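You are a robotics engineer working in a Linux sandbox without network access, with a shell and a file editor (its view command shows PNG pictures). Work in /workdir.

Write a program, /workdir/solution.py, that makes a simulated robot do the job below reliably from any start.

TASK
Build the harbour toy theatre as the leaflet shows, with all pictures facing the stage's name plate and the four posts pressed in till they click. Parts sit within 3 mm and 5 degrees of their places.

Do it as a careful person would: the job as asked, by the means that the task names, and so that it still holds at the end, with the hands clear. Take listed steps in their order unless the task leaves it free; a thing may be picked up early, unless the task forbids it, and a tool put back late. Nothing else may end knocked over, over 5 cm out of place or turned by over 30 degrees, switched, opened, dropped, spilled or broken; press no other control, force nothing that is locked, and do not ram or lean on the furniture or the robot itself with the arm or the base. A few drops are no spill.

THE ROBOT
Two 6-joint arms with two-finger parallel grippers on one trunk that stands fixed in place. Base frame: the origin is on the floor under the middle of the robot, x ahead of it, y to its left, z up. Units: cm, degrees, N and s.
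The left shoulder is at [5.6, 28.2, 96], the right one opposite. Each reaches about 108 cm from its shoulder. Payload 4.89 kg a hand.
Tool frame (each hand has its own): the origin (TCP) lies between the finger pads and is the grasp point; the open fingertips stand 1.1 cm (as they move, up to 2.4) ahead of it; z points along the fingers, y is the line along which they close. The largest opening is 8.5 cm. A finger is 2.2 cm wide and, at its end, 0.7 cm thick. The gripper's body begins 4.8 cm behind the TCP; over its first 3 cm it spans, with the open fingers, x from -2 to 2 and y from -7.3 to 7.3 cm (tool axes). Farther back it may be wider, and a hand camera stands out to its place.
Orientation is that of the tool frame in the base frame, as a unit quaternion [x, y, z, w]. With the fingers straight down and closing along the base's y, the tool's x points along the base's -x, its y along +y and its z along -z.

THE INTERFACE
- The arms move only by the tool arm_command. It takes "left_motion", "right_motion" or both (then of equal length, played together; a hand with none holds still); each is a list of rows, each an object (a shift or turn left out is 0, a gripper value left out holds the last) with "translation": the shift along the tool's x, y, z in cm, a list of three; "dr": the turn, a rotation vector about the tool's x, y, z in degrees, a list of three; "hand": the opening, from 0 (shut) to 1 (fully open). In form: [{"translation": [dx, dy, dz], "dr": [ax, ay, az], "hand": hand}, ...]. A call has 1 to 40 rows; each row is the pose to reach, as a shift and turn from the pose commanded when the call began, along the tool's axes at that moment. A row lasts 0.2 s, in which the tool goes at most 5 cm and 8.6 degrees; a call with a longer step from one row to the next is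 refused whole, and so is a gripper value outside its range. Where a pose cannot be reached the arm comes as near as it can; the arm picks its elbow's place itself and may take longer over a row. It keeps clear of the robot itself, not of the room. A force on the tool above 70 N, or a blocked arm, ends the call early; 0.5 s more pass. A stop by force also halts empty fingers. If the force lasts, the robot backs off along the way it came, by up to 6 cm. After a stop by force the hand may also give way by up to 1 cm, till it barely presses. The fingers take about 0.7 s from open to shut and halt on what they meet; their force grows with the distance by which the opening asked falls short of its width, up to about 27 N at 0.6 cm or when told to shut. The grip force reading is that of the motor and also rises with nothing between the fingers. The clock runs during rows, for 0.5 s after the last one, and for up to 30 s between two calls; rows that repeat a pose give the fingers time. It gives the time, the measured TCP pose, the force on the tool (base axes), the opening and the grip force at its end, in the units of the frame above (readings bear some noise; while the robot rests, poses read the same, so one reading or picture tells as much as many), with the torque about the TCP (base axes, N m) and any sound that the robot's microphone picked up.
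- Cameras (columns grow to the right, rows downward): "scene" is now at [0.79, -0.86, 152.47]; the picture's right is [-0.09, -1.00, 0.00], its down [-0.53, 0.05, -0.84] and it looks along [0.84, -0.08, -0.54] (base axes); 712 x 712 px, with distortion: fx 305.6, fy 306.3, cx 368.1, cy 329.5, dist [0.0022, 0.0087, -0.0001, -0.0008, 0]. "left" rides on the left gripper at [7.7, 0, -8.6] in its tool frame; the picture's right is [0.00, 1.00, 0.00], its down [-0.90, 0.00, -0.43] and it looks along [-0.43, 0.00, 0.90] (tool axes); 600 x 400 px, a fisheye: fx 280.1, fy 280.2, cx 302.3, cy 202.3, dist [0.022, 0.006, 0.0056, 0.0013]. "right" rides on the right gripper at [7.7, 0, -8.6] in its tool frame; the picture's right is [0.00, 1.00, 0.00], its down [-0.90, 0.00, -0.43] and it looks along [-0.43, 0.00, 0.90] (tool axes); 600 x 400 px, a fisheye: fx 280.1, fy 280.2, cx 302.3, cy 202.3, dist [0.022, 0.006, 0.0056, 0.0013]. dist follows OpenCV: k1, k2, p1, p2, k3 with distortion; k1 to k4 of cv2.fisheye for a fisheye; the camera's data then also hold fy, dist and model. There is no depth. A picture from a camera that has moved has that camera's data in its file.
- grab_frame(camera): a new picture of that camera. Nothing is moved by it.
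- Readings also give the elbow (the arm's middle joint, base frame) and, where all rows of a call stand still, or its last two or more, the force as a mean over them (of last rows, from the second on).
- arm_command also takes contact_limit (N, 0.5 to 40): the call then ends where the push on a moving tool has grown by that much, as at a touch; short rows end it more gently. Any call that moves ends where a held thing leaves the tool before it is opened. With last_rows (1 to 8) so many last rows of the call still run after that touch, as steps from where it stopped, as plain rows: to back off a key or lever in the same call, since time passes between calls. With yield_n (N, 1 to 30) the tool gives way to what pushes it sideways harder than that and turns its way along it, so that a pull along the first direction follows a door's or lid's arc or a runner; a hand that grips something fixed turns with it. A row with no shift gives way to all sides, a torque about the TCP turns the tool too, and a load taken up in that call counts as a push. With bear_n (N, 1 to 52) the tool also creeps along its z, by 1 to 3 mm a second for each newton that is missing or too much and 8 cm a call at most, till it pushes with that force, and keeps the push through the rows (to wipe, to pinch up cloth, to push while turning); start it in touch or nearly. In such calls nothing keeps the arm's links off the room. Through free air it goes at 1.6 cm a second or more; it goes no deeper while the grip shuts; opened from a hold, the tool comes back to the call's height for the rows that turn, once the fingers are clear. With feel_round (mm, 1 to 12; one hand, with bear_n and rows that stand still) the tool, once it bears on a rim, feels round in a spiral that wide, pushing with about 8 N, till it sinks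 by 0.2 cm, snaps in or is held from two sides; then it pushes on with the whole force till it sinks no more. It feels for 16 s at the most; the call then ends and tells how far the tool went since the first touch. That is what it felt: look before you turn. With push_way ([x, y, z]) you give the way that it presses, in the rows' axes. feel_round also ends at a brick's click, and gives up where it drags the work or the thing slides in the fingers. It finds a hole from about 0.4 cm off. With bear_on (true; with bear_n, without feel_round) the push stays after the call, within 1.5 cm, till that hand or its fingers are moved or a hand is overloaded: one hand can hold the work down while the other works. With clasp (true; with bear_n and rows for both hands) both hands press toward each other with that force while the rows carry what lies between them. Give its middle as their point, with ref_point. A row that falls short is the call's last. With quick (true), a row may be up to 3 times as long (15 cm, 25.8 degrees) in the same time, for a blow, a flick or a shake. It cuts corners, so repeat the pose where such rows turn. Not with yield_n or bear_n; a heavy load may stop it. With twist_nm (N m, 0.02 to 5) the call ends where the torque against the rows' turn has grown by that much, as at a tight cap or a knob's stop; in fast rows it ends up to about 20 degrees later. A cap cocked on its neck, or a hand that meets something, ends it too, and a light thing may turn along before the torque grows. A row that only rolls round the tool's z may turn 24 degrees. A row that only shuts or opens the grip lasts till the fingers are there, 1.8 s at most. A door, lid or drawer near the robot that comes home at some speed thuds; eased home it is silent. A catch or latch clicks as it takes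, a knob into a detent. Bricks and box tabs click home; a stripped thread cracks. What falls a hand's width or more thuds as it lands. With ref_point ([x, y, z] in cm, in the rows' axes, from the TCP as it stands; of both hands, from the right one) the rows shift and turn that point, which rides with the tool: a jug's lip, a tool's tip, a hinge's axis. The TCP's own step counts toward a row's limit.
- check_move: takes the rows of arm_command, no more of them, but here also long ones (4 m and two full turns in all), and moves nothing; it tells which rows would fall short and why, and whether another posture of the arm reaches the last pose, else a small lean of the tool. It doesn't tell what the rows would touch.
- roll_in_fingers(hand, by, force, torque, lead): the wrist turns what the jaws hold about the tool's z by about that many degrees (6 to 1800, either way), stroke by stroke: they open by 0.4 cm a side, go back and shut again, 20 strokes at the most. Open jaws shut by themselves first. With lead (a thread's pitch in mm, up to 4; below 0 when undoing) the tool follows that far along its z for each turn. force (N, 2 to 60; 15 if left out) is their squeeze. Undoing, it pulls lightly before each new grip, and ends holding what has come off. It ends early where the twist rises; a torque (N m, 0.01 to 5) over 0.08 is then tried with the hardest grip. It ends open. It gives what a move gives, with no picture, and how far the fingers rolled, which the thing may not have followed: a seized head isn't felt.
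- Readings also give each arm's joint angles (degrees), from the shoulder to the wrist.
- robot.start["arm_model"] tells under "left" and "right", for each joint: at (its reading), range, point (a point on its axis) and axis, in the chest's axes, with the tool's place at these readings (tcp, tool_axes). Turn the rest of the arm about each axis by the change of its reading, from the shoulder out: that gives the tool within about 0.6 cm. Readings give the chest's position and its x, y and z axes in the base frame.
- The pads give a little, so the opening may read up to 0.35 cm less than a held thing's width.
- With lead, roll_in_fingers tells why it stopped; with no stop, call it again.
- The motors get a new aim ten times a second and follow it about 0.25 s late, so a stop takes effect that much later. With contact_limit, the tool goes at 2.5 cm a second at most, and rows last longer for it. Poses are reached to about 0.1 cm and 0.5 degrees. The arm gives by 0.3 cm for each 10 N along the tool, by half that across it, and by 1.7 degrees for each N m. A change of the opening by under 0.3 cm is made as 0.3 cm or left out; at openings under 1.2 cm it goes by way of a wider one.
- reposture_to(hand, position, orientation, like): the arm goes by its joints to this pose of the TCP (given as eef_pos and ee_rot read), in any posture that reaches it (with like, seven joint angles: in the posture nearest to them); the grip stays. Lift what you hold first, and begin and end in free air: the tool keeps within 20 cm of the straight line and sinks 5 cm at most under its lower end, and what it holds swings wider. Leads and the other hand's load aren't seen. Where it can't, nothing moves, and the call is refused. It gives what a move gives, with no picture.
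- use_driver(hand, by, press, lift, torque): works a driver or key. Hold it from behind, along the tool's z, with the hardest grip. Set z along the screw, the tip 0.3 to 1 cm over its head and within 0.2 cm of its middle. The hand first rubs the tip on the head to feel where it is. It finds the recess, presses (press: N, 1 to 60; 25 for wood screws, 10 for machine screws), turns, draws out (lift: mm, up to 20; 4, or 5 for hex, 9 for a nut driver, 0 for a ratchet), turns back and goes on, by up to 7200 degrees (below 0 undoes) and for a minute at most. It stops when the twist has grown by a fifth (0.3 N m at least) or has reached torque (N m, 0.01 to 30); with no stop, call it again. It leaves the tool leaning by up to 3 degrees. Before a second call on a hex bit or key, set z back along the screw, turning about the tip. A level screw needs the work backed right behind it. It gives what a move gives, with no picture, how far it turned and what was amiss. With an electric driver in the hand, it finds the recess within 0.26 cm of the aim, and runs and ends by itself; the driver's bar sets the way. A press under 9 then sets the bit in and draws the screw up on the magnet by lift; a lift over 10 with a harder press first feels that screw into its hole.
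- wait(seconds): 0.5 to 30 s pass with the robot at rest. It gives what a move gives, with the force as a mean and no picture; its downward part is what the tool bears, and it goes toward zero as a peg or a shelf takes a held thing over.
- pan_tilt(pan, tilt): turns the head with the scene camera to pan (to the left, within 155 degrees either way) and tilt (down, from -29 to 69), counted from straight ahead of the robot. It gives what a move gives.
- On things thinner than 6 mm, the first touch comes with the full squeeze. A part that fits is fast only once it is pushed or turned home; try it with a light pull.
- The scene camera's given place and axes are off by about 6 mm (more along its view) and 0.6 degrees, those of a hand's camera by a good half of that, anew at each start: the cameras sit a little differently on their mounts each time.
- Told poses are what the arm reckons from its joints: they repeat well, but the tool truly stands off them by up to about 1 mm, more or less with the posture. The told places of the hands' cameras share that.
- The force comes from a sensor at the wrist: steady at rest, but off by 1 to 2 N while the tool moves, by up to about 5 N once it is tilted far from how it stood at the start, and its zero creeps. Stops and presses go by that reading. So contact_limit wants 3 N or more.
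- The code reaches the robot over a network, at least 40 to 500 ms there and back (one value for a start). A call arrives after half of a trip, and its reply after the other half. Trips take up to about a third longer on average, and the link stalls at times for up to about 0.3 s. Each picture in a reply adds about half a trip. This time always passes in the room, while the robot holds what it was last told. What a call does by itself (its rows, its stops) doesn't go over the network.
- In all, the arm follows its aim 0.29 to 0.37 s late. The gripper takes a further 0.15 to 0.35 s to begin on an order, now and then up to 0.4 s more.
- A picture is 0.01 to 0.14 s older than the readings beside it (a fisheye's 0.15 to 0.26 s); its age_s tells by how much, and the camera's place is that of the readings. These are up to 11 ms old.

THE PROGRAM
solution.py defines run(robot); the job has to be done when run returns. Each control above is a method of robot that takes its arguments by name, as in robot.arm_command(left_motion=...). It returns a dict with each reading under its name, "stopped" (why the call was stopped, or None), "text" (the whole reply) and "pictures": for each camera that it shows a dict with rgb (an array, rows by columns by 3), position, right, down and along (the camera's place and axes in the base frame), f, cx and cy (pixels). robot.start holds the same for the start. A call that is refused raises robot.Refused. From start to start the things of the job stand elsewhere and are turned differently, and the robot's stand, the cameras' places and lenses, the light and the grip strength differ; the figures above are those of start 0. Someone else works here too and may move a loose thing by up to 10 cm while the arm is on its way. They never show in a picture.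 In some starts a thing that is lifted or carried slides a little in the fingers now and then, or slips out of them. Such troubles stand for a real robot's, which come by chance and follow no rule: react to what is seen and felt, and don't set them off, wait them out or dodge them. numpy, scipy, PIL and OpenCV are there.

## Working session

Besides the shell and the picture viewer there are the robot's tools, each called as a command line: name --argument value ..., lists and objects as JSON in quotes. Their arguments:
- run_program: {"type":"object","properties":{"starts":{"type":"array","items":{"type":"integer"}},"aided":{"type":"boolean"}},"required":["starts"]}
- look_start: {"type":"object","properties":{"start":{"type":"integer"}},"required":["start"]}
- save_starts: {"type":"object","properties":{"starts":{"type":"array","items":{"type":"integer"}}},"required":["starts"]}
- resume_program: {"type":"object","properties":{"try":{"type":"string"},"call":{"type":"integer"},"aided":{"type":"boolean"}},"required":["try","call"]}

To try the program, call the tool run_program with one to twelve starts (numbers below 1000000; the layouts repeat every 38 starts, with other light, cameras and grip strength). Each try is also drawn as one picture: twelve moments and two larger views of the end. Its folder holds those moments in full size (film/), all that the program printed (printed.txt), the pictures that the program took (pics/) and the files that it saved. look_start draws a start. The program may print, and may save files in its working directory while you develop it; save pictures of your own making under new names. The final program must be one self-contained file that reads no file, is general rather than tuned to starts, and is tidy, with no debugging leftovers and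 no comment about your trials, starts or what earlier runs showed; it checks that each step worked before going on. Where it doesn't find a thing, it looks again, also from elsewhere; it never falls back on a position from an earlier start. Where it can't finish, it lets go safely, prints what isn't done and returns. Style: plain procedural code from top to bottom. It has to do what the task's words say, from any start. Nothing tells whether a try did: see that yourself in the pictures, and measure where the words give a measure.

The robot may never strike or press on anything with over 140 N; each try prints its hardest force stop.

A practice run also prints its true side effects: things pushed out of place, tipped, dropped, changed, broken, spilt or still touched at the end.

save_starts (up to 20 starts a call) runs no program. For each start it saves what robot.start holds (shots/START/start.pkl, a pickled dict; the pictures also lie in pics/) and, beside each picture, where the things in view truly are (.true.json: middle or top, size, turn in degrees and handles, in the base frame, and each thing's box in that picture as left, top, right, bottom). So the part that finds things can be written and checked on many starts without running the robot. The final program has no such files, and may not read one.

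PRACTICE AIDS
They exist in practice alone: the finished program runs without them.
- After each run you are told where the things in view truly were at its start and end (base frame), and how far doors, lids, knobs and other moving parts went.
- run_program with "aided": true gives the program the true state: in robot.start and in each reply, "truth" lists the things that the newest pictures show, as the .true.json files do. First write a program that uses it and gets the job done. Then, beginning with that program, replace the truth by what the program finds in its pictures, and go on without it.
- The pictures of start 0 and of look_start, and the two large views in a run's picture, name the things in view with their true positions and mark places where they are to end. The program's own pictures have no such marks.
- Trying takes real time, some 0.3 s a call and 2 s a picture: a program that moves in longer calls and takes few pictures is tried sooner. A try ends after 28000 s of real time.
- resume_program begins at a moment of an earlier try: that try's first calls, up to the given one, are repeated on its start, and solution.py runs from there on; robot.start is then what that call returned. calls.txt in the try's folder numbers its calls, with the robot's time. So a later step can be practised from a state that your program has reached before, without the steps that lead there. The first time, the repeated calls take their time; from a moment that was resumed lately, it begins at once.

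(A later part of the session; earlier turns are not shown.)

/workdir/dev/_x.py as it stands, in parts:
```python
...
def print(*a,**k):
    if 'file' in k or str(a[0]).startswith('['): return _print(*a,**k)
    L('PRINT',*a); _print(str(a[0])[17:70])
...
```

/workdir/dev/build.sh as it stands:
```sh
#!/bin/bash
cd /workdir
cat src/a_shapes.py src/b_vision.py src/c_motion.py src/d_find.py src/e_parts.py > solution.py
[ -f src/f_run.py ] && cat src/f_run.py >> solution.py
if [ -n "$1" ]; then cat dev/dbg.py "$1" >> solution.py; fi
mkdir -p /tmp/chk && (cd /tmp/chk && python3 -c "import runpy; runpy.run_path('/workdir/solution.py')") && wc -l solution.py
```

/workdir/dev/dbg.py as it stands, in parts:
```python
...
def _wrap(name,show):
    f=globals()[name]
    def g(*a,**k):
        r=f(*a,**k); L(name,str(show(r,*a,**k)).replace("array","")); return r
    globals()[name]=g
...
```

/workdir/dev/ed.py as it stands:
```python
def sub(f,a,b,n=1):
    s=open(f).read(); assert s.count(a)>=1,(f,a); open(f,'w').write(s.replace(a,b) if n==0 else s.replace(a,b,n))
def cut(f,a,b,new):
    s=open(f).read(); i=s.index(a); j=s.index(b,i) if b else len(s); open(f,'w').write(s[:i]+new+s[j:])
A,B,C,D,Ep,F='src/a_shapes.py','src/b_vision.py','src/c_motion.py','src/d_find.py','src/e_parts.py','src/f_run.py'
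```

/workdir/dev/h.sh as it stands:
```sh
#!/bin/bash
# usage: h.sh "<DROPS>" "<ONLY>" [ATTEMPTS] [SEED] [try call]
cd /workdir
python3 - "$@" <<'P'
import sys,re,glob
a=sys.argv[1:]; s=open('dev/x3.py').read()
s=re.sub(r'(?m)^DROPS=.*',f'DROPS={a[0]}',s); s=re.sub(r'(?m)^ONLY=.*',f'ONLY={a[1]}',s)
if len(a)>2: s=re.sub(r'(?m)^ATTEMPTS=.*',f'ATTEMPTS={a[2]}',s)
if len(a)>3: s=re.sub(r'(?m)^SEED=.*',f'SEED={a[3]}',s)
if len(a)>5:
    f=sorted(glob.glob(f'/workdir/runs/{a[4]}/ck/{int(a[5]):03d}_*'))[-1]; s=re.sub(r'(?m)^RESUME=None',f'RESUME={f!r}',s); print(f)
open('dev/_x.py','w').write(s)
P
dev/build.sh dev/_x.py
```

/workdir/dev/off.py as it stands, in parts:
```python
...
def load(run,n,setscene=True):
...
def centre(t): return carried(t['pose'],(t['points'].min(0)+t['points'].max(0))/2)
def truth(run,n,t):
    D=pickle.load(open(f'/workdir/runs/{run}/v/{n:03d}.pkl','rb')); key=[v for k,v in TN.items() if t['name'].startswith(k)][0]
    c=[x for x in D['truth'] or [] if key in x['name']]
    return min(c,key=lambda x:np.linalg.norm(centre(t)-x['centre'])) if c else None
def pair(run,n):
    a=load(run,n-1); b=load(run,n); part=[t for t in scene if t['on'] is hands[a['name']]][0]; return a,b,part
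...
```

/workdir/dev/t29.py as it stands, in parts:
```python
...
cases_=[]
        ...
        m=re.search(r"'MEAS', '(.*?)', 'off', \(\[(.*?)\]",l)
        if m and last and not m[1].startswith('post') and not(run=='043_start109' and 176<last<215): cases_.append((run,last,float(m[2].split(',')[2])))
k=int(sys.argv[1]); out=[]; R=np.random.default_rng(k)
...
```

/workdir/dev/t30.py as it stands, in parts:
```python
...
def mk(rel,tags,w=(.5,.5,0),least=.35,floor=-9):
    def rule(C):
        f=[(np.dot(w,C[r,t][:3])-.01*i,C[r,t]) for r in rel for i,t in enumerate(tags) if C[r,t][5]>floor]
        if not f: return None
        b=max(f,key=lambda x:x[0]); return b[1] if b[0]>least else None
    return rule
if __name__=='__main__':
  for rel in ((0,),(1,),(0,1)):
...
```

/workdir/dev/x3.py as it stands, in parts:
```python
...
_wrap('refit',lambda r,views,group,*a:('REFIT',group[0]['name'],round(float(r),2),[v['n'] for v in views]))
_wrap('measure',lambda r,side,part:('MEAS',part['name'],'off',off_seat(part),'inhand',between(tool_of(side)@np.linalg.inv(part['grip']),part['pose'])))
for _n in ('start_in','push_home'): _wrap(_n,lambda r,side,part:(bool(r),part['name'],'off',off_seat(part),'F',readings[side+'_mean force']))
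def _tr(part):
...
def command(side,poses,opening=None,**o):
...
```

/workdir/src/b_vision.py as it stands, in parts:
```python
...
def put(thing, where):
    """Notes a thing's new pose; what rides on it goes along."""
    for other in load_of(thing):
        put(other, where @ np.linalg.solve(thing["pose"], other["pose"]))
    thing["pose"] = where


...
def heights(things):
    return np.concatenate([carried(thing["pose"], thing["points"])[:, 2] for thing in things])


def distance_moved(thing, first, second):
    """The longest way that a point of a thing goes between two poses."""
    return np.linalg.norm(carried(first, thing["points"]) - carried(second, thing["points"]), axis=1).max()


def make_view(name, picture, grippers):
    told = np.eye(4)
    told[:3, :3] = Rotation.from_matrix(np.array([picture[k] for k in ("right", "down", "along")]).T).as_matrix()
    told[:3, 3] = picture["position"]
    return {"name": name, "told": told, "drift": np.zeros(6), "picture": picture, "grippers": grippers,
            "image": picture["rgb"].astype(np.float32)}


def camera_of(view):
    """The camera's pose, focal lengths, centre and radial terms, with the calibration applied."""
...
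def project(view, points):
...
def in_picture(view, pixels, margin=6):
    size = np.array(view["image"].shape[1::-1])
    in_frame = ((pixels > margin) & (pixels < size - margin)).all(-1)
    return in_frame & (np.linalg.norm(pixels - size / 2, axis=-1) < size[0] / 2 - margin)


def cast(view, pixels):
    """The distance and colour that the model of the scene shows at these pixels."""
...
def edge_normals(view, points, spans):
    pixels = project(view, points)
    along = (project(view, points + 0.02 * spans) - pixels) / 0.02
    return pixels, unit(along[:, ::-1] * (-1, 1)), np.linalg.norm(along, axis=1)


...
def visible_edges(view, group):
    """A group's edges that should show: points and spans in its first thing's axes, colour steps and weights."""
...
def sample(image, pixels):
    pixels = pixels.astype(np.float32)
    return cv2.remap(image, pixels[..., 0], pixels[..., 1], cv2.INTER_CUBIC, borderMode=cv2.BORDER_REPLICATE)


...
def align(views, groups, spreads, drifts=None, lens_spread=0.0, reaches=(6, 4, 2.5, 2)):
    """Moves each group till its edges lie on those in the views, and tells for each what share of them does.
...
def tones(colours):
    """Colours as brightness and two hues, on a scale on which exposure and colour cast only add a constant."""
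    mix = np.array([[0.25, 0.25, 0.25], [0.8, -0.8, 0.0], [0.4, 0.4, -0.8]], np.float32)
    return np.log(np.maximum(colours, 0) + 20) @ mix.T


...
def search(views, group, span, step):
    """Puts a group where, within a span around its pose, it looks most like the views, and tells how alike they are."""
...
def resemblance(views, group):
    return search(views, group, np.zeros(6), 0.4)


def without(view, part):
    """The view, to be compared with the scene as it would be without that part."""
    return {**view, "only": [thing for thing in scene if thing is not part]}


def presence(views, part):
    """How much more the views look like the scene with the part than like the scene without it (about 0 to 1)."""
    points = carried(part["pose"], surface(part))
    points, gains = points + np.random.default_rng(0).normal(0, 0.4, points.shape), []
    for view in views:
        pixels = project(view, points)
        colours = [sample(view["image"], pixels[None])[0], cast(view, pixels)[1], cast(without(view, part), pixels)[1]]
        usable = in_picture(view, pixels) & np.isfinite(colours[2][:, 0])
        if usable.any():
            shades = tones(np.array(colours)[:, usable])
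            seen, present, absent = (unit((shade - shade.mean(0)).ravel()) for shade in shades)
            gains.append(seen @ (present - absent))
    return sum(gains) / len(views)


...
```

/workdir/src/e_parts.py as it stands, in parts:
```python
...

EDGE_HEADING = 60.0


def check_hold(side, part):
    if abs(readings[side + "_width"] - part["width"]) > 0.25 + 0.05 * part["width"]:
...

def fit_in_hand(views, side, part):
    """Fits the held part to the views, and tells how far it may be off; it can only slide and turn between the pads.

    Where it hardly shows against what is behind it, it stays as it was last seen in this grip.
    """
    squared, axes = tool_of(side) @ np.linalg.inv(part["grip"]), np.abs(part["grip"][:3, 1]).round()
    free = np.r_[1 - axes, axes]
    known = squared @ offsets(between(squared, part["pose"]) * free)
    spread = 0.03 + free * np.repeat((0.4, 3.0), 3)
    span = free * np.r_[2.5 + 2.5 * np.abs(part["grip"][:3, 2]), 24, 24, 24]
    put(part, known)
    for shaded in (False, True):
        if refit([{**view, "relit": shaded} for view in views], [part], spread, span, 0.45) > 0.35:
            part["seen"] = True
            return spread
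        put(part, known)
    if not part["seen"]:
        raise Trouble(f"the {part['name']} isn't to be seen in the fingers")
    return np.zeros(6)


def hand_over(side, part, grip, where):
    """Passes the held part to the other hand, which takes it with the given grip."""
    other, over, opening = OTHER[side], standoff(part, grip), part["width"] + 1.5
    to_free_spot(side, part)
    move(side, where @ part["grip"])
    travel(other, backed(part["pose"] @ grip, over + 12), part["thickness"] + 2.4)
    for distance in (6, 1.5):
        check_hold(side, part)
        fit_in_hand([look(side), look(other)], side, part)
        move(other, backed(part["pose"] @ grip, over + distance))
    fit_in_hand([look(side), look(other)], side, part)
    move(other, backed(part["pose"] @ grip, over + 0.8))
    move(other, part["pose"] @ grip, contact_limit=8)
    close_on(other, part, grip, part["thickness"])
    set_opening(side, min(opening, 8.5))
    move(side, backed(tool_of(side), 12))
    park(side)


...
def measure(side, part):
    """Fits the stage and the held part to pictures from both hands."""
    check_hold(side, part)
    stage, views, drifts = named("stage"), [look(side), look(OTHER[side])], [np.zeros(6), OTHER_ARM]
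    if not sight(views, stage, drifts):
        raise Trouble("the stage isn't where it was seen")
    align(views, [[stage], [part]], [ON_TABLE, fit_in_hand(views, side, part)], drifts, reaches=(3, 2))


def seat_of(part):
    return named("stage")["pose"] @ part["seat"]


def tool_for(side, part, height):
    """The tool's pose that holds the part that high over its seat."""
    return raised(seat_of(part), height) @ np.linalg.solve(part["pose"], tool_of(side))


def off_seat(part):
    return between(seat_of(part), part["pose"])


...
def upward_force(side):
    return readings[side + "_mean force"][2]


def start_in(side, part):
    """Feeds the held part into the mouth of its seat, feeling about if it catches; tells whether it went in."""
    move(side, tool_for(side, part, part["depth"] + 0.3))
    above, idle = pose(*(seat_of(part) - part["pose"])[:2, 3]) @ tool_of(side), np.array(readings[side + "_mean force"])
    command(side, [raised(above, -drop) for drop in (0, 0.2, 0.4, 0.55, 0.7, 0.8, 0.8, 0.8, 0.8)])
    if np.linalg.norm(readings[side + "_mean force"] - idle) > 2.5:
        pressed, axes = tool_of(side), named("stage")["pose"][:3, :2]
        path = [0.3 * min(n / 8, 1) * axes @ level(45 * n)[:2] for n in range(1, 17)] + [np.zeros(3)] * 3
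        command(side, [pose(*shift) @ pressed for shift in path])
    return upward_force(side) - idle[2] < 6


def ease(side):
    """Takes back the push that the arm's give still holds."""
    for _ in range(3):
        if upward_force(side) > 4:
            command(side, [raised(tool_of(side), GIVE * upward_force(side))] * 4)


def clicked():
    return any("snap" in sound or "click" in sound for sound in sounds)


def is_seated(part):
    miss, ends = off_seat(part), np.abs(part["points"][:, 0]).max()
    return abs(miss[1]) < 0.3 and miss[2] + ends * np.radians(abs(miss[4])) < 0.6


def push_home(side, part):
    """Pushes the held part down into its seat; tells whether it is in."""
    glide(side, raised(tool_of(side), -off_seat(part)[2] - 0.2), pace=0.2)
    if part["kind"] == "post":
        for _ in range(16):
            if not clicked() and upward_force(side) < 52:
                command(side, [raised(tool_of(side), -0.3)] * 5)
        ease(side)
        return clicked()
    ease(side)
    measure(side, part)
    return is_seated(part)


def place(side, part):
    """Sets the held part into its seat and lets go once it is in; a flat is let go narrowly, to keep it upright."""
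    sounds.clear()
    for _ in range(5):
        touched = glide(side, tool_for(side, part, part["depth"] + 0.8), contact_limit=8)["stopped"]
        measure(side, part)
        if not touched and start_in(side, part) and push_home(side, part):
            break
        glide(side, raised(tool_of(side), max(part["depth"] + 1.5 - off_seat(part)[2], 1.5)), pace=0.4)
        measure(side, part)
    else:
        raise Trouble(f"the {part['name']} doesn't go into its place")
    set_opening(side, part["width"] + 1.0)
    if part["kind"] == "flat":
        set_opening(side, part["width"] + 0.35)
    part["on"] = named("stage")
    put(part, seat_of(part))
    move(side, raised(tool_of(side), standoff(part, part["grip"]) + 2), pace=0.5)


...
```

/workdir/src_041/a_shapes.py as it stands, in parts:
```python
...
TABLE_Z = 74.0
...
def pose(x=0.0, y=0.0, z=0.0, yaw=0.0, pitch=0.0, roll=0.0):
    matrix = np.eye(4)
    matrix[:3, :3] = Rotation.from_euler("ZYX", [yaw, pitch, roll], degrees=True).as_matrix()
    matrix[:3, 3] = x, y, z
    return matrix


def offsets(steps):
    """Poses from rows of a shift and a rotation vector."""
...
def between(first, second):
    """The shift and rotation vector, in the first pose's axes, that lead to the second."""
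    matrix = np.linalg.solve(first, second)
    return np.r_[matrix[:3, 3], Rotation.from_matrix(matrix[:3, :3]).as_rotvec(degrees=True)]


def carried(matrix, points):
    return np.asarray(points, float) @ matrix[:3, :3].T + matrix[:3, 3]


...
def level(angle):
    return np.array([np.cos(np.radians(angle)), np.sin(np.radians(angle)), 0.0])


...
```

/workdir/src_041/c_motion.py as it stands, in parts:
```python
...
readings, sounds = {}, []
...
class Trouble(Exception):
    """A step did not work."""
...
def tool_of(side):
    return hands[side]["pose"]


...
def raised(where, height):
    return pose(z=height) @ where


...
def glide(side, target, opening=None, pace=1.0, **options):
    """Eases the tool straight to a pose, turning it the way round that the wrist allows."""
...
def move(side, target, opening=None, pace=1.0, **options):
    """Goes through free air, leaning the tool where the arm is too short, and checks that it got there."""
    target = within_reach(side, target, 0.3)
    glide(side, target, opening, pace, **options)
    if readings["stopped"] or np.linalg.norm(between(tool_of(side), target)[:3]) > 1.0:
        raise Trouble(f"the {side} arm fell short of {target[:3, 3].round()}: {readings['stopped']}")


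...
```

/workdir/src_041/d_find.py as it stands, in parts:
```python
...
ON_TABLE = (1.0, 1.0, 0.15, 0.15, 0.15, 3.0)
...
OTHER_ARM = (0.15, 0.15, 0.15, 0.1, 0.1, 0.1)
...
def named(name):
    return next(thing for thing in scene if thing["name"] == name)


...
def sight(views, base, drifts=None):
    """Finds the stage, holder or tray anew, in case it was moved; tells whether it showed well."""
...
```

```bash
cd /workdir && cat > /tmp/q.py <<'E'
import io,contextlib
with contextlib.redirect_stdout(io.StringIO()): exec(open('dev/t30.py').read().replace("__name__=='__main__'","0"))
import collections
rule=mk((0,),('a','b','s24'),(.5,.5,0),.33); T=collections.defaultdict(lambda:[0,0,0])
for o in O:
    if o[4]!='slid': continue
    c=rule(o[5]); ph='high' if o[3]>3.6 else 'low' if o[3]>1 else 'in'
    best=min(x[3] for x in o[5].values())
    T[o[2][:6],ph][0]+=1; T[o[2][:6],ph][1]+=int(c is None or c[3]>.6); T[o[2][:6],ph][2]+=int(best>.6)
for n in sorted({k[0] for k in T}): print(n,{p:T[n,p] for p in('high','low','in')})
k=0
for o in O:
    c=rule(o[5])
    if o[4]=='slid' and o[3]>1 and (c is None or c[3]>.6):
        print(o[:4],[np.round(np.array(o[5][0,t])[[0,1,3,4]],2).tolist() for t in('a','s24')])
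E
python3 /tmp/q.py
```

```text
harbou {'high': [7, 3, 1], 'low': [7, 2, 0], 'in': [7, 1, 1]}
high w {'high': [9, 4, 2], 'low': [9, 6, 4], 'in': [8, 7, 6]}
lighth {'high': [7, 1, 1], 'low': [8, 2, 2], 'in': [8, 2, 2]}
low wa {'high': [9, 0, 0], 'low': [9, 0, 0], 'in': [9, 8, 4]}
night  {'high': [8, 0, 0], 'low': [8, 1, 1], 'in': [8, 1, 1]}
plain  {'high': [6, 2, 2], 'low': [6, 0, 0], 'in': [6, 0, 0]}
rail 1 {'high': [7, 0, 0], 'low': [7, 0, 0], 'in': [7, 2, 1]}
rail 2 {'high': [7, 0, 0], 'low': [7, 0, 0], 'in': [6, 1, 1]}
sailin {'high': [10, 4, 4], 'low': [12, 3, 3], 'in': [11, 1, 1]}
sunbur {'high': [7, 0, 0], 'low': [6, 0, 0], 'in': [7, 0, 0]}
('026_start5', 217, 'sailing boat', 8.05) [[0.15, 0.63, 2.67, 0.29], [0.15, 0.62, 2.7, 0.41]]
('026_start5', 295, 'high wave', 2.05) [[0.21, 0.48, 2.06, 0.56], [0.29, 0.56, 1.6, 3.05]]
('036_start40', 165, 'high wave', 1.96) [[0.24, 0.45, 2.51, 0.36], [0.52, 0.6, 0.87, 1.92]]
('036_start40', 196, 'harbour houses', 16.14) [[0.13, 0.58, 1.59, 0.71], [0.19, 0.64, 1.76, 2.28]]
('036_start78', 174, 'high wave', 1.94) [[0.26, 0.4, 2.06, 0.27], [0.25, 0.38, 2.06, 0.23]]
('036_start78', 532, 'plain beam', 8.89) [[0.57, 0.54, 1.04, 0.37], [0.58, 0.55, 0.91, 0.41]]
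('036_start85', 197, 'harbour houses', 16.27) [[0.13, 0.5, 2.55, 0.95], [0.22, 0.72, 2.03, 2.74]]
('036_start85', 513, 'plain beam', 8.82) [[0.39, 0.47, 1.33, 0.32], [0.27, 0.5, 1.53, 0.77]]
('042_start109', 131, 'sailing boat', 8.73) [[0.27, 0.63, 2.88, 0.9], [0.23, 0.6, 3.61, 1.98]]
('043_start109', 131, 'sailing boat', 8.89) [[0.17, 0.59, 2.13, 0.85], [0.46, 0.67, 1.58, 2.48]]
('043_start109', 170, 'high wave', 2.05) [[0.32, 0.43, 2.66, 0.82], [0.4, 0.52, 6.35, 9.53]]
('043_start109', 224, 'harbour houses', 16.2) [[0.23, 0.33, 2.64, 0.49], [0.37, 0.48, 1.92, 2.59]]
('043_start109', 272, 'lighthouse hill', 2.06) [[0.4, 0.53, 2.74, 0.27], [0.48, 0.52, 2.99, 1.46]]
('043_start147', 153, 'sailing boat', 1.99) [[0.27, 0.46, 2.5, 0.24], [0.42, 0.51, 1.51, 4.2]]
('043_start147', 184, 'high wave', 15.94) [[0.28, 0.47, 3.59, 0.27], [0.3, 0.45, 2.35, 1.29]]
('025_start63', 164, 'high wave', 2.0) [[0.18, 0.34, 2.58, 0.57], [0.19, 0.35, 3.27, 1.55]]
('026_start40', 232, 'sailing boat', 4.98) [[0.22, 0.62, 2.56, 0.41], [0.19, 0.67, 2.7, 0.38]]
('036_start40', 277, 'night sky', 1.92) [[0.11, 0.3, 2.06, 0.1], [0.39, 0.51, 0.86, 1.46]]
('036_start85', 163, 'high wave', 16.17) [[0.27, 0.42, 3.22, 0.24], [0.3, 0.42, 4.17, 2.09]]
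('036_start85', 200, 'harbour houses', 1.96) [[0.23, 0.36, 2.74, 0.82], [0.38, 0.44, 1.48, 1.66]]
('042_start109', 166, 'high wave', 16.16) [[0.24, 0.36, 1.52, 0.95], [0.23, 0.38, 5.79, 4.51]]
('043_start109', 134, 'sailing boat', 2.05) [[0.45, 0.47, 2.92, 1.27], [0.44, 0.48, 2.97, 1.33]]
('043_start109', 167, 'high wave', 16.17) [[0.22, 0.27, 2.42, 0.36], [0.29, 0.29, 5.25, 3.91]]
('043_start109', 227, 'harbour houses', 1.96) [[0.3, 0.38, 2.93, 0.48], [0.37, 0.41, 2.34, 0.8]]
('043_start109', 269, 'lighthouse hill', 16.51) [[0.32, 0.44, 2.69, 0.58], [0.38, 0.59, 1.89, 1.78]]
('043_start147', 150, 'sailing boat', 2.56) [[0.36, 0.69, 2.9, 0.65], [0.42, 0.67, 2.7, 1.31]]
('043_start147', 187, 'high wave', 1.97) [[0.17, 0.43, 4.3, 0.36], [0.27, 0.68, 3.65, 5.55]]
('043_start147', 267, 'lighthouse hill', 2.08) [[0.52, 0.5, 1.99, 0.53], [0.53, 0.48, 1.61, 0.97]]
```

```bash
cd /workdir && pkill -f t29.py; cat > dev/t31.py <<'E'
src=open('/workdir/dev/t29.py').read()
exec(src[:src.index('k=int(')])
def edge_scores(views,thing,poses):
    total=0
    for view in views:
        local,spans,_,weights=visible_edges({**view,'only':[thing],'grippers':[]},[thing]); frame=thing['pose']
        if not len(local): continue
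        normals=edge_normals(view,carried(frame,local),spans@frame[:3,:3].T)[1]
        points=local@poses[:,:3,:3].transpose(0,2,1)+poses[:,None,:3,3]; pixels=project(view,points)
        image=cv2.GaussianBlur(tones(view['image']),(0,0),1.0)
        step=np.linalg.norm(sample(image,pixels+1.5*normals)-sample(image,pixels-1.5*normals),axis=2)
        along=np.linalg.norm(sample(image,pixels+1.5*normals[:,::-1]*(1,-1))-sample(image,pixels-1.5*normals[:,::-1]*(1,-1)),axis=2)
        cells,index=np.unique((pixels/4).round().reshape(-1,2)@(1,1j),return_inverse=True)
        depth=cast(without(view,thing),4*np.c_[cells.real,cells.imag])[0][index].reshape(step.shape)
        vis=(np.linalg.norm(points-camera_of(view)[0][:3,3],axis=2)<depth+0.3)&in_picture(view,pixels)
        total=total+((np.tanh((step-along).clip(0)/0.12)-0.35)*vis)@weights
    return total
if __name__=='__main__' and len(sys.argv)>1:
  k=int(sys.argv[1]); out=[]; R=np.random.default_rng(k)
  for run,n,z in cases_[k::2]:
    try: a,b,part=pair(run,n)
    except Exception as e: continue
    if part['name'][:4] in('rail','sunb'): continue
    vs=[a,b]
    if not sight(vs,named('stage'),[np.zeros(6),OTHER_ARM]): continue
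    axes=np.abs(part['grip'][:3,1]).round(); free=np.r_[1-axes,axes]; spread=0.03+free*np.repeat((0.4,3.0),3)
    known=part['pose']; align([dict(v) for v in vs],[[part]],[spread],reaches=(3,2.5,2)); ref=part['pose']; t=truth(run,n,part)
    if t is None or np.linalg.norm(centre(part)-t['centre'])>0.45: continue
    slid=ref@offsets(np.r_[R.uniform(-1.2,1.2),0,R.uniform(0.6,2.8) if part['kind']=='flat' else R.uniform(0,.5),0,R.uniform(-6,6),0])
    grid=offsets([(x,0,h,0,p,0) for x in np.arange(-2.5,2.6,.25) for h in np.arange(-3.5,1.6,.2) for p in np.arange(-12,12.1,2)])
    for kind,prior in (('still',known),('slid',slid)):
        C=[]; t0=time.time(); put(part,prior); poses=prior@grid; sc=edge_scores(vs,part,poses); t1=time.time()
        starts=[]; order=np.argsort(-sc)[:600]
        for i in order:
            if all(distance_moved(part,poses[i],s[0])>0.8 for s in starts): starts.append((poses[i],sc[i]))
            if len(starts)==4: break
        for j,(st,s0) in enumerate([(prior,0)]+starts):
            put(part,st); sh=align(vs,[[part]],[spread],reaches=(3,2.5,2))[0]; rl=[{**v,'relit':1} for v in vs]
            C.append((sh,resemblance(vs,[part]),align(rl,[[part]],[np.zeros(6)],reaches=(2,))[0],resemblance(rl,[part]),presence(vs,part),edge_scores(vs,part,part['pose'][None])[0],distance_moved(part,ref,part['pose']),distance_moved(part,prior,part['pose']),heights([part]).min()-seat_of(part)[2,3]))
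        out.append((run,n,part['name'],z,kind,np.array(C),t1-t0))
    pickle.dump(out,open(f'/tmp/benchb{k}.pkl','wb'))
E
cat > dev/t32.py <<'E'
import pickle,numpy as np
O=sum((pickle.load(open(f'/tmp/benchb{k}.pkl','rb')) for k in (0,1)),[])
print(len(O),'time',np.mean([o[6] for o in O]).round(2))
for kind in('still','slid'):
    S=[o for o in O if o[4]==kind]; print(kind,len(S),'true among first k starts',[sum(o[5][1:k+1,6].min()<.5 for o in S) for k in(1,2,3,4)],'any',sum(o[5][:,6].min()<.5 for o in S))
def test(w,bonus=0.0,floor=-9,show=False,k=5):
    r={'still':0,'slid':0}
    for o in O:
        C=o[5][:k]; F=C[:,:6].copy(); F[:,5]/=max(F[:,5].max(),10); m=F@w+bonus*(C[:,7]<.6)-9*(C[:,8]<floor); c=C[m.argmax()]
        r[o[4]]+=int(c[6]>.6)
        if show and c[6]>.6: print(o[:5],c.round(2),C[C[:,6].argmin()].round(2))
    return r
if __name__=='__main__':
  for w in ((.5,.5,0,0,0,0),(1,0,0,0,0,0),(0,0,1,0,0,0),(0,0,.5,.5,0,0),(0,0,0,0,1,0),(0,0,0,0,0,.5),(.33,.33,.33,0,0,0),(.25,.25,.25,0,0,.25),(.35,.35,0,0,0,.3),(0,.35,.35,0,0,.3),(.3,.3,0,0,.4,0)):
    print(w,test(w),test(w,0,-.6),test(w,.05,-.6),test(w,.1,-.6))
E
export OMP_NUM_THREADS=1 OPENBLAS_NUM_THREADS=1; (timeout 540 python3 dev/t31.py 0 & timeout 540 python3 dev/t31.py 1; wait); python3 dev/t32.py | sed 's/np.int64//g'
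```

```text
150 time 1.71
still 75 true among first k starts [(64), (66), (68), (69)] any 75
slid 75 true among first k starts [(64), (66), (68), (68)] any 68
(0.5, 0.5, 0, 0, 0, 0) {'still': 2, 'slid': 10} {'still': 2, 'slid': 10} {'still': 0, 'slid': 10} {'still': 0, 'slid': 11}
(1, 0, 0, 0, 0, 0) {'still': 0, 'slid': 9} {'still': 0, 'slid': 9} {'still': 0, 'slid': 9} {'still': 0, 'slid': 9}
(0, 0, 1, 0, 0, 0) {'still': 4, 'slid': 11} {'still': 3, 'slid': 10} {'still': 0, 'slid': 10} {'still': 0, 'slid': 10}
(0, 0, 0.5, 0.5, 0, 0) {'still': 5, 'slid': 11} {'still': 4, 'slid': 10} {'still': 0, 'slid': 10} {'still': 0, 'slid': 10}
(0, 0, 0, 0, 1, 0) {'still': 6, 'slid': 10} {'still': 6, 'slid': 10} {'still': 0, 'slid': 10} {'still': 0, 'slid': 16}
(0, 0, 0, 0, 0, 0.5) {'still': 8, 'slid': 7} {'still': 8, 'slid': 7} {'still': 3, 'slid': 7} {'still': 2, 'slid': 8}
(0.33, 0.33, 0.33, 0, 0, 0) {'still': 2, 'slid': 10} {'still': 2, 'slid': 10} {'still': 0, 'slid': 10} {'still': 0, 'slid': 10}
(0.25, 0.25, 0.25, 0, 0, 0.25) {'still': 1, 'slid': 7} {'still': 1, 'slid': 7} {'still': 0, 'slid': 7} {'still': 0, 'slid': 7}
(0.35, 0.35, 0, 0, 0, 0.3) {'still': 2, 'slid': 7} {'still': 2, 'slid': 7} {'still': 0, 'slid': 7} {'still': 0, 'slid': 7}
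(0, 0.35, 0.35, 0, 0, 0.3) {'still': 4, 'slid': 8} {'still': 4, 'slid': 7} {'still': 0, 'slid': 7} {'still': 0, 'slid': 7}
(0.3, 0.3, 0, 0, 0.4, 0) {'still': 2, 'slid': 9} {'still': 2, 'slid': 9} {'still': 0, 'slid': 9} {'still': 0, 'slid': 10}
```

```bash
cd /workdir && cat > /tmp/q.py <<'E'
exec(open('dev/t32.py').read().replace("__name__=='__main__'","0"))
np.set_printoptions(linewidth=200,suppress=True)
for o in O:
    if o[5][1:,6].min()>.5: print(o[:5],'first',o[5][1].round(2),'prior',o[5][0][[0,1,5,6]].round(2))
print(O[-1][:2],O[len(O)//2-1][:2])
E
python3 /tmp/q.py
```

```text
150 time 1.71
still 75 true among first k starts [np.int64(64), np.int64(66), np.int64(68), np.int64(69)] any 75
slid 75 true among first k starts [np.int64(64), np.int64(66), np.int64(68), np.int64(68)] any 68
('025_start63', 91, 'low wave', 4.51, 'still') first [  0.29   0.49   0.48   0.51  -0.07 120.84   2.3    2.18   2.54] prior [  0.72   0.82 121.36   0.  ]
('025_start63', 91, 'low wave', 4.51, 'slid') first [  0.28   0.47   0.46   0.55  -0.08 137.96   2.36   3.43   2.48] prior [ 0.29  0.56 51.38  1.55]
('025_start63', 100, 'low wave', 0.06, 'slid') first [ 0.42  0.58  0.33  0.61  0.14 88.4   2.62  2.03 -0.05] prior [ 0.28  0.5  49.49  3.58]
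('026_start5', 116, 'low wave', 4.81, 'still') first [  0.27   0.19   0.23   0.2   -0.34 129.     4.41   4.29   0.41] prior [  0.76   0.83 127.98   0.  ]
('026_start5', 125, 'low wave', 0.02, 'slid') first [ 0.31  0.53  0.3   0.57  0.17 94.17  1.56  2.65 -0.08] prior [ 0.21  0.3  65.1   2.37]
('036_start40', 93, 'low wave', 5.18, 'still') first [  0.23   0.52   0.31   0.54  -0.01 118.64   2.54   3.32   2.33] prior [  0.43   0.85 120.98   0.  ]
('036_start40', 93, 'low wave', 5.18, 'slid') first [  0.24   0.37   0.4    0.49  -0.1  130.03   2.85   4.28   2.76] prior [ 0.35  0.68 76.35  1.36]
('036_start40', 102, 'low wave', -0.02, 'slid') first [ 0.27  0.55  0.14  0.55  0.01 84.97  2.33  2.26  0.81] prior [ 0.18  0.3  38.07  2.52]
('036_start40', 171, 'high wave', -0.02, 'still') first [ 0.41  0.51  0.3   0.53  0.12 45.98  1.77  1.63  0.  ] prior [ 0.55  0.63 29.63  0.  ]
('036_start40', 171, 'high wave', -0.02, 'slid') first [ 0.36  0.54  0.33  0.6   0.11 42.9   2.42  1.71 -0.03] prior [ 0.26  0.41 17.88  2.75]
('036_start78', 103, 'low wave', 5.36, 'still') first [  0.28   0.18   0.16   0.2   -0.33 125.57   4.7    4.87   0.72] prior [  0.62   0.82 173.34   0.  ]
('036_start78', 111, 'low wave', 0.03, 'still') first [ 0.35  0.56  0.27  0.47  0.12 75.14  1.77  1.73  0.07] prior [ 0.6   0.66 74.86  0.  ]
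('036_start78', 111, 'low wave', 0.03, 'slid') first [ 0.36  0.51  0.39  0.5   0.07 72.6   2.6   2.14 -0.07] prior [ 0.31  0.56 58.01  2.02]
('036_start78', 286) ('036_start78', 214)
```

```bash
cd /workdir && python3 - <<'E'
s=open('dev/t31.py').read()
s=s.replace("cases_[k::2]:","cases_[::-1][k::2]:").replace("benchb","benchc")
s=s.replace("    grid=offsets(","    e=R.choice([-8.5,8.5])\n    if z<1: slid=ref@pose(e)@pose(pitch=-np.sign(e)*R.uniform(3,5))@pose(-e+R.uniform(-.4,.4))\n    grid=offsets(")
s=s.replace("if len(starts)==4: break","if len(starts)==3: break\n        put(part,prior); search(vs,[part],free*np.r_[2.5+2.5*np.abs(part['grip'][:3,2]),12,12,12],0.45); starts.insert(0,(part['pose'],0)); starts.insert(0,(prior,0))")
s=s.replace("reaches=(3,2.5,2))[0]; rl","reaches=(6,4,2.5,2) if j in(1,2) else (3,2.5,2))[0]; rl")
open('dev/t33.py','w').write(s)
E
export OMP_NUM_THREADS=1 OPENBLAS_NUM_THREADS=1; (python3 dev/t33.py 0 & python3 dev/t33.py 1; wait) > /tmp/t33.out 2>&1 &
sleep 5; cd /workdir; python3 - <<'E'
import re,glob,numpy as np,collections
R=collections.defaultdict(list)
for f in sorted(glob.glob('runs/*/log.txt')):
    if int(f[5:8])<25: continue
    L=open(f).read().split('\n')
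    for i,l in enumerate(L):
        m=re.search(r"start_in \(True, '(.*?)'.*'F', \[(.*?)\]",l)
        if m and not m[1].startswith('post'):
            F=re.search(r" F \[(.*?)\]",L[i+1])
            if F: R[m[1][:5]].append(round(float(F[1].split(',')[2]),1))
for k,v in R.items(): print(k,sorted(v))
E
```

```text
low w [3.5, 4.5, 4.5, 4.6, 4.8, 5.0, 5.2, 5.2, 5.3, 6.1, 6.3, 6.8, 7.2, 7.4, 7.6]
saili [2.5, 3.4, 3.8, 3.8, 3.9, 3.9, 4.2, 4.2, 4.3, 4.5, 4.9, 5.6, 6.2, 6.2, 6.3, 6.3, 7.9]
high  [0.1, 0.1, 5.4, 6.0, 6.7, 7.1, 7.2, 7.3, 7.5, 7.8, 7.8, 7.9, 8.2, 8.3, 8.4, 8.7, 8.7, 11.9]
light [2.5, 2.9, 3.0, 3.4, 3.8, 4.1, 4.4, 5.6, 5.8, 6.0, 6.7, 7.5, 7.8, 9.9]
harbo [2.7, 3.2, 4.5, 5.1, 5.2, 5.6, 5.7, 5.9, 5.9, 6.1, 6.1, 6.4, 6.5]
night [-1.2, 1.8, 2.3, 5.2, 5.4, 5.4, 5.6, 5.8, 5.8, 5.8, 6.6, 6.7, 6.8, 7.2]
rail  [2.7, 4.0, 4.1, 4.7, 5.0, 5.6, 6.1, 6.2, 6.3, 6.5, 6.6, 6.6, 6.6, 6.9, 7.5, 7.5, 7.6, 7.8, 8.0, 8.2, 8.6, 8.9, 9.1, 9.9]
sunbu [4.7, 5.0, 5.8, 6.1, 6.4, 7.2, 7.7, 8.0, 8.0, 9.3, 9.8, 14.9]
plain [4.3, 4.5, 5.0, 5.2, 5.6, 5.9, 6.2, 6.7, 7.2, 7.3, 8.4, 8.9]
```

```bash
sleep 570; cd /workdir; cat /tmp/t33.out; python3 -c "
import pickle
for k in (0,1): o=pickle.load(open(f'/tmp/benchc{k}.pkl','rb')); print(len(o),o[-1][:3])"
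```

```text
104 ('036_start78', 208, 'harbour houses')
108 ('036_start78', 205, 'harbour houses')
```

```bash
sleep 570; cd /workdir; cat /tmp/t33.out; python3 -c "
import pickle
for k in (0,1): o=pickle.load(open(f'/tmp/benchc{k}.pkl','rb')); print(len(o),o[-1][:3])"
```

```text
170 ('025_start63', 94, 'low wave')
176 ('025_start63', 129, 'sailing boat')
```

```bash
cd /workdir && sleep 20; cat > dev/t34.py <<'E'
import pickle,numpy as np
np.set_printoptions(linewidth=200,suppress=True,legacy='1.25')
O=sum((pickle.load(open(f'/tmp/benchc{k}.pkl','rb')) for k in (0,1)),[])
K=lambda o:o[4] if o[4]=='still' else 'caught' if o[3]<1 else 'slid'
for kind in('still','slid','caught'):
    S=[o for o in O if K(o)==kind]; print(kind,len(S),'true among first k',[sum(o[5][:k,6].min()<.5 for o in S) for k in range(1,7)])
def test(w,bonus=0.0,floor=-.6,show=False,use=(0,1,2,3,4,5)):
    r={'still':0,'slid':0,'caught':0}
    for o in O:
        C=o[5][[u for u in use if u<len(o[5])]]; F=C[:,:6].copy(); F[:,5]/=max(F[:,5].max(),10); m=F@w+bonus*(C[:,7]<.6)-9*(C[:,8]<floor); c=C[m.argmax()]
        r[K(o)]+=int(c[6]>.6)
        if show and c[6]>.6: print(o[:4],K(o),c.round(2),C[C[:,6].argmin()].round(2))
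    return tuple(r.values())
if __name__=='__main__':
  print('old',test((.5,.5,0,0,0,0),0,-9,use=(0,1,2)))
  for w in ((.5,.5,0,0,0,0),(1,0,0,0,0,0),(0,0,1,0,0,0),(.5,0,.5,0,0,0),(0,0,.5,.5,0,0),(.33,.33,.33,0,0,0),(.25,.25,.25,0,0,.25),(.35,.35,0,0,0,.3),(.4,.3,0,0,0,.15),(.3,.2,.3,0,0,.2),(0,.3,.5,0,0,.2),(.3,.3,0,0,.4,0),(.3,0,.3,0,.4,0),(.3,0,.3,0,.2,.2)):
    print(w,[test(w,b) for b in (0,.03,.06,.1,.15)])
E
python3 dev/t34.py
```

```text
still 175 true among first k [175, 175, 175, 175, 175, 175]
slid 117 true among first k [11, 26, 98, 116, 117, 117]
caught 58 true among first k [36, 43, 47, 54, 55, 56]
old (0, 19, 11)
(0.5, 0.5, 0, 0, 0, 0) [(6, 5, 3), (1, 4, 3), (0, 4, 3), (0, 6, 3), (0, 8, 3)]
(1, 0, 0, 0, 0, 0) [(2, 3, 2), (0, 3, 2), (0, 3, 2), (0, 4, 2), (0, 6, 2)]
(0, 0, 1, 0, 0, 0) [(2, 2, 3), (0, 2, 3), (0, 2, 3), (0, 4, 3), (0, 8, 3)]
(0.5, 0, 0.5, 0, 0, 0) [(3, 2, 2), (0, 2, 2), (0, 2, 2), (0, 4, 2), (0, 6, 2)]
(0, 0, 0.5, 0.5, 0, 0) [(8, 4, 4), (2, 3, 4), (0, 3, 4), (0, 5, 4), (0, 9, 4)]
(0.33, 0.33, 0.33, 0, 0, 0) [(4, 2, 2), (0, 2, 2), (0, 2, 2), (0, 4, 2), (0, 7, 2)]
(0.25, 0.25, 0.25, 0, 0, 0.25) [(3, 3, 3), (1, 3, 3), (0, 3, 3), (0, 4, 3), (0, 5, 3)]
(0.35, 0.35, 0, 0, 0, 0.3) [(4, 3, 4), (1, 3, 4), (0, 3, 4), (0, 4, 4), (0, 5, 4)]
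(0.4, 0.3, 0, 0, 0, 0.15) [(3, 3, 3), (1, 3, 3), (0, 3, 3), (0, 4, 3), (0, 7, 3)]
(0.3, 0.2, 0.3, 0, 0, 0.2) [(2, 2, 3), (1, 2, 3), (0, 2, 3), (0, 3, 3), (0, 4, 3)]
(0, 0.3, 0.5, 0, 0, 0.2) [(3, 2, 2), (1, 2, 2), (0, 2, 2), (0, 3, 2), (0, 4, 2)]
(0.3, 0.3, 0, 0, 0.4, 0) [(4, 4, 3), (1, 3, 3), (0, 3, 3), (0, 5, 3), (0, 8, 3)]
(0.3, 0, 0.3, 0, 0.4, 0) [(2, 1, 2), (0, 1, 2), (0, 1, 2), (0, 3, 2), (0, 6, 2)]
(0.3, 0, 0.3, 0, 0.2, 0.2) [(2, 2, 3), (0, 2, 3), (0, 2, 3), (0, 2, 3), (0, 4, 3)]
```

```bash
cd /workdir && cat > /tmp/q.py <<'E'
exec(open('dev/t34.py').read().replace("__name__=='__main__'","0"))
w=np.array((1,1,1,0,0,0))/3
for use in ((0,3,4,5),(0,2,3,4),(0,2,3,4,5),(0,1,3,4,5),(0,2,3)):
    print(use,[test(w,b,use=use) for b in (.03,.05,.07)],[test(w,b,-9,use=use) for b in (.03,.05,.07)])
for ph,f in (('high',lambda z:z>3.6),('low',lambda z:1<z<=3.6),('in',lambda z:z<=1)):
    print(ph,'true',np.sort([o[5][0,:6]@w for o in O if o[4]=='still' and f(o[3])])[:6].round(2),np.median([o[5][0,:6]@w for o in O if o[4]=='still' and f(o[3])]).round(2),'wrong local',np.sort([o[5][0,:6]@w for o in O if o[4]!='still' and f(o[3]) and o[5][0,6]>.6])[-6:].round(2))
test(w,.05,show=True)
E
python3 /tmp/q.py
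```

```text
still 175 true among first k [175, 175, 175, 175, 175, 175]
slid 117 true among first k [11, 26, 98, 116, 117, 117]
caught 58 true among first k [36, 43, 47, 54, 55, 56]
(0, 3, 4, 5) [(1, 3, 2), (1, 3, 2), (1, 3, 2)] [(1, 3, 2), (1, 3, 2), (1, 3, 4)]
(0, 2, 3, 4) [(0, 2, 3), (0, 2, 3), (0, 2, 3)] [(0, 2, 3), (0, 2, 5), (0, 2, 5)]
(0, 2, 3, 4, 5) [(0, 2, 2), (0, 2, 2), (0, 2, 2)] [(0, 2, 2), (0, 2, 4), (0, 2, 4)]
(0, 1, 3, 4, 5) [(1, 3, 2), (1, 3, 2), (1, 3, 2)] [(1, 3, 2), (1, 3, 3), (1, 3, 4)]
(0, 2, 3) [(0, 2, 4), (0, 2, 4), (0, 2, 4)] [(0, 2, 4), (0, 2, 5), (0, 2, 5)]
high true [0.43 0.49 0.5  0.5  0.55 0.56] 0.73 wrong local [0.44 0.46 0.47 0.5  0.5  0.56]
low true [0.47 0.5  0.56 0.56 0.57 0.6 ] 0.71 wrong local [0.57 0.57 0.57 0.58 0.61 0.7 ]
in true [0.35 0.36 0.4  0.46 0.49 0.5 ] 0.6 wrong local [0.45 0.46 0.46 0.5  0.62 0.67]
('036_start78', 111, 'low wave', 0.03) caught [ 0.34  0.57  0.27  0.48  0.08 84.19  1.67  1.66  0.11] [ 0.4   0.54  0.45  0.58  0.21 50.33  0.96  0.47 -0.9 ]
('036_start92', 569, 'plain beam', 9.18) slid [ 0.62  0.56  0.61  0.56  0.44 62.32  0.84  1.96  8.94] [ 0.61  0.56  0.62  0.56  0.47 57.64  0.15  1.4   8.95]
('036_start78', 532, 'plain beam', 8.89) slid [ 0.59  0.55  0.61  0.55  0.38 60.14  1.58  2.69  8.79] [ 0.54  0.36  0.6   0.33  0.29 56.33  0.01  1.48  8.79]
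('025_start63', 170, 'high wave', 0.08) caught [ 0.39  0.42  0.4   0.44  0.06 33.95  0.98  0.93  0.01] [ 0.43  0.46  0.41  0.5   0.08 33.53  0.73  0.28 -0.66]
```

```bash
cd /workdir && cat > /tmp/e3.py <<'E'
exec(open('dev/ed.py').read())
sub(B,'''def presence(views, part):''','''def edge_guesses(views, part, poses):
    """Three distinct ones of many poses in which a part's edges lie best on edges of any colour in the views."""
    scores, frame, guesses = np.zeros(len(poses)), part["pose"], []
    for view in views:
        local, spans, _, weights = visible_edges({**view, "only": [part], "grippers": []}, [part])
        if not len(local):
            continue
        normals = 1.5 * edge_normals(view, carried(frame, local), spans @ frame[:3, :3].T)[1]
        points = local @ poses[:, :3, :3].transpose(0, 2, 1) + poses[:, None, :3, 3]
        pixels, image = project(view, points), cv2.GaussianBlur(tones(view["image"]), (0, 0), 1.0)
        across, along = (np.linalg.norm(sample(image, pixels + way) - sample(image, pixels - way), axis=2)
                         for way in (normals, normals[:, ::-1] * (1, -1)))
        cells, index = np.unique((pixels / 4).round() @ (4, 4j), return_inverse=True)
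        behind = cast(without(view, part), np.c_[cells.real, cells.imag])[0][index].reshape(across.shape)
        in_sight = np.linalg.norm(points - camera_of(view)[0][:3, 3], axis=2) < behind + 0.3
        scores += ((np.tanh((across - along).clip(0) / 0.12) - 0.35) * in_sight * in_picture(view, pixels)) @ weights
    for where in poses[np.argsort(-scores)[:600]]:
        if len(guesses) < 3 and all(distance_moved(part, where, guess) > 0.8 for guess in guesses):
            guesses.append(where)
    return guesses


def presence(views, part):''')
sub(Ep,'''EDGE_HEADING = 60.0
''','''EDGE_HEADING = 60.0
SLIDES = offsets([(x, 0, z, 0, turn, 0) for x in np.arange(-2, 2.1, 0.25) for z in np.arange(-1.4, 3.7, 0.2)
                  for turn in np.arange(-12, 12.1, 1.5)])
''')
cut(Ep,'def fit_in_hand(','def hand_over(','''def fit_in_hand(views, side, part, floor=TABLE_Z):
    """Fits the held part to the views, above a floor, and tells how far it may be off.

    It can only slide and turn between the pads, and is taken to have done so only where that fits clearly better.
    """
    tool, axes = tool_of(side), np.abs(part["grip"][:3, 1]).round()
    squared, free = tool @ np.linalg.inv(part["grip"]), np.r_[1 - axes, axes]
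    known, spread = squared @ offsets(between(squared, part["pose"]) * free), 0.03 + free * np.repeat((0.4, 3.0), 3)

    def fit_from(guess, reaches=(3, 2.5, 2)):
        put(part, guess)
        share = align(views, [[part]], [spread], reaches=reaches)[0]
        shaded = align([{**view, "relit": True} for view in views], [[part]], [np.zeros(6)], reaches=(2,))[0]
        unmoved, sunk = distance_moved(part, known, part["pose"]) < 0.6, heights([part]).min() < floor
        return (share + shaded + resemblance(views, [part])) / 3 + 0.05 * unmoved - sunk, part["pose"]

    fits = [fit_from(known), (0.4 * part["seen"], known)]
    if fits[0][0] < 0.77:
        put(part, known)
        guesses = edge_guesses(views, part, tool @ SLIDES @ np.linalg.solve(tool, known))
        search(views, [part], free * np.r_[2.5 + 2.5 * np.abs(part["grip"][:3, 2]), 24, 24, 24], 0.45)
        fits += [fit_from(part["pose"], (6, 4, 2.5, 2))] + [fit_from(guess) for guess in guesses]
    rating, best = best_of(fits)
    if rating < 0.36:
        put(part, known)
        raise Trouble(f"the {part['name']} isn't to be seen in the fingers")
    put(part, best)
    part["seen"] = True
    return spread


''')
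sub(Ep,'''    align(views, [[stage], [part]], [ON_TABLE, fit_in_hand(views, side, part)], drifts, reaches=(3, 2))''',
'''    spread = fit_in_hand(views, side, part, seat_of(part)[2, 3] - 0.7)
    align(views, [[stage], [part]], [ON_TABLE, spread], drifts, reaches=(3, 2))''')
cut(Ep,'def start_in(','def ease(','''def start_in(side, part, idle):
    """Feeds the held part into the mouth of its seat, feeling about if it catches; tells whether it went in."""
    above = pose(*(seat_of(part) - part["pose"])[:2, 3]) @ tool_of(side)
    command(side, [raised(above, -drop) for drop in (0, 0.2, 0.4, 0.55, 0.7, 0.8, 0.8, 0.8, 0.8)])
    if np.linalg.norm(readings[side + "_mean force"] - idle) > 2.5:
        pressed, axes = tool_of(side), named("stage")["pose"][:3, :2]
        path = [0.3 * min(n / 8, 1) * axes @ level(45 * n)[:2] for n in range(1, 17)] + [np.zeros(3)] * 3
        command(side, [pose(*shift) @ pressed for shift in path])
    return upward_force(side) - idle[2] < 6


''')
cut(Ep,'def push_home(','def place(','''def push_home(side, part):
    """Pushes the held part down into its seat; tells whether a post clicked, or another part is felt and seen in it."""
    move(side, tool_for(side, part, part["depth"] + 0.3))
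    idle, is_post = np.array(readings[side + "_mean force"]), part["kind"] == "post"
    if not start_in(side, part, idle):
        return False
    glide(side, raised(tool_of(side), -off_seat(part)[2] - 0.2), pace=0.2)
    for _ in range(16 if is_post else 2):
        if not clicked() and upward_force(side) - idle[2] < (52 if is_post else 2):
            command(side, [raised(tool_of(side), -0.3 if is_post else -0.2)] * 5)
    landed = upward_force(side) - idle[2] >= 2
    ease(side)
    if is_post:
        return clicked()
    measure(side, part)
    return landed and is_seated(part)


''')
sub(Ep,'''if not touched and start_in(side, part) and push_home(side, part):''','''if not touched and push_home(side, part):''')
s=open('dev/x3.py').read().replace("_wrap(_n,lambda r,side,part:(bool","_wrap(_n,lambda r,side,part,*a:(bool")
s=s.replace("_wrap('measure'","""_bo=best_of
def best_of(c):
    import sys
    if sys._getframe(1).f_code.co_name=='fit_in_hand': L('INHAND',[(round(float(x[0]),2),round(float(np.linalg.norm((x[1]-c[1][1])[:3,3])),1)) for x in c])
    return _bo(c)
_wrap('measure'""")
open('dev/x3.py','w').write(s)
E
python3 /tmp/e3.py; dev/build.sh; awk 'length>120{print FILENAME": "FNR": "length}' src/*.py
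cat > dev/t35.py <<'E'
src=open('/workdir/dev/t29.py').read().replace("not m[1].startswith('post') and ","")
exec(src[:src.index('k=int(')])
k=int(sys.argv[1]); R=np.random.default_rng(k+5); out=[]
for run,n,z in cases_[::-1][k::2]:
    try: a,b,part=pair(run,n)
    except Exception as e: continue
    if part['kind']=='flat' and run[:3] not in('042','043'): continue
    vs=[a,b]; side=a['name']
    if not sight(vs,named('stage'),[np.zeros(6),OTHER_ARM]): continue
    axes=np.abs(part['grip'][:3,1]).round(); free=np.r_[1-axes,axes]; spread=0.03+free*np.repeat((0.4,3.0),3)
    known=part['pose']; align([dict(v) for v in vs],[[part]],[spread],reaches=(3,2.5,2)); ref=part['pose']; t=truth(run,n,part)
    if t is None or np.linalg.norm(centre(part)-t['centre'])>0.45: continue
    T=tool_of(side); slid=T@offsets((R.uniform(-.4,.4),0,-R.uniform(.6,2.6)*(.25 if part['kind']=='bar' else 1),0,R.uniform(-5,5),0))@np.linalg.solve(T,ref)
    for kind,prior in (('still',known),('slid',slid))[:1+(z>1.6)]:
        put(part,prior); part['seen']=z<4; t0=time.time()
        try: fit_in_hand(vs,side,part,seat_of(part)[2,3]-.7); e=distance_moved(part,ref,part['pose'])
        except Trouble: e=-1
        out.append((kind,part['name'][:5],e,time.time()-t0))
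        if not 0<=e<.45: print(run,n,part['name'],z,kind,round(e,2),flush=True)
print(len(out),np.mean([o[3] for o in out]))
E
export OMP_NUM_THREADS=1 OPENBLAS_NUM_THREADS=1; (timeout 560 python3 dev/t35.py 0 & timeout 560 python3 dev/t35.py 1; wait)
```

```text
1890 solution.py
043_start147 422 post 4 1.95 slid 0.47
036_start78 532 plain beam 8.89 still 0.5
036_start78 532 plain beam 8.89 slid 0.97
036_start40 527 plain beam 9.12 slid 0.91
```

```bash
cd /workdir && dev/h.sh "{}" None 6 && cat > dev/chk.py <<'E'
# end-state check from the last truth that an aided run logged
import sys,pickle,glob,numpy as np
for run in sys.argv[1:]:
    L=open(f'/workdir/runs/{run}/log.txt').read().split('\n')
    print(run,'retries',sum('push_home (False' in l for l in L),'prints',[l[6:90] for l in L if 'PRINT' in l])
    for l in L:
        if 'INHAND' in l:
            c=eval(l.split('INHAND')[1]); b=max(c,key=lambda x:x[0])
            if b[1]>0.6 or b[0]<0.47: print('  ',l[:150])
E
```

```text
2080 solution.py
```

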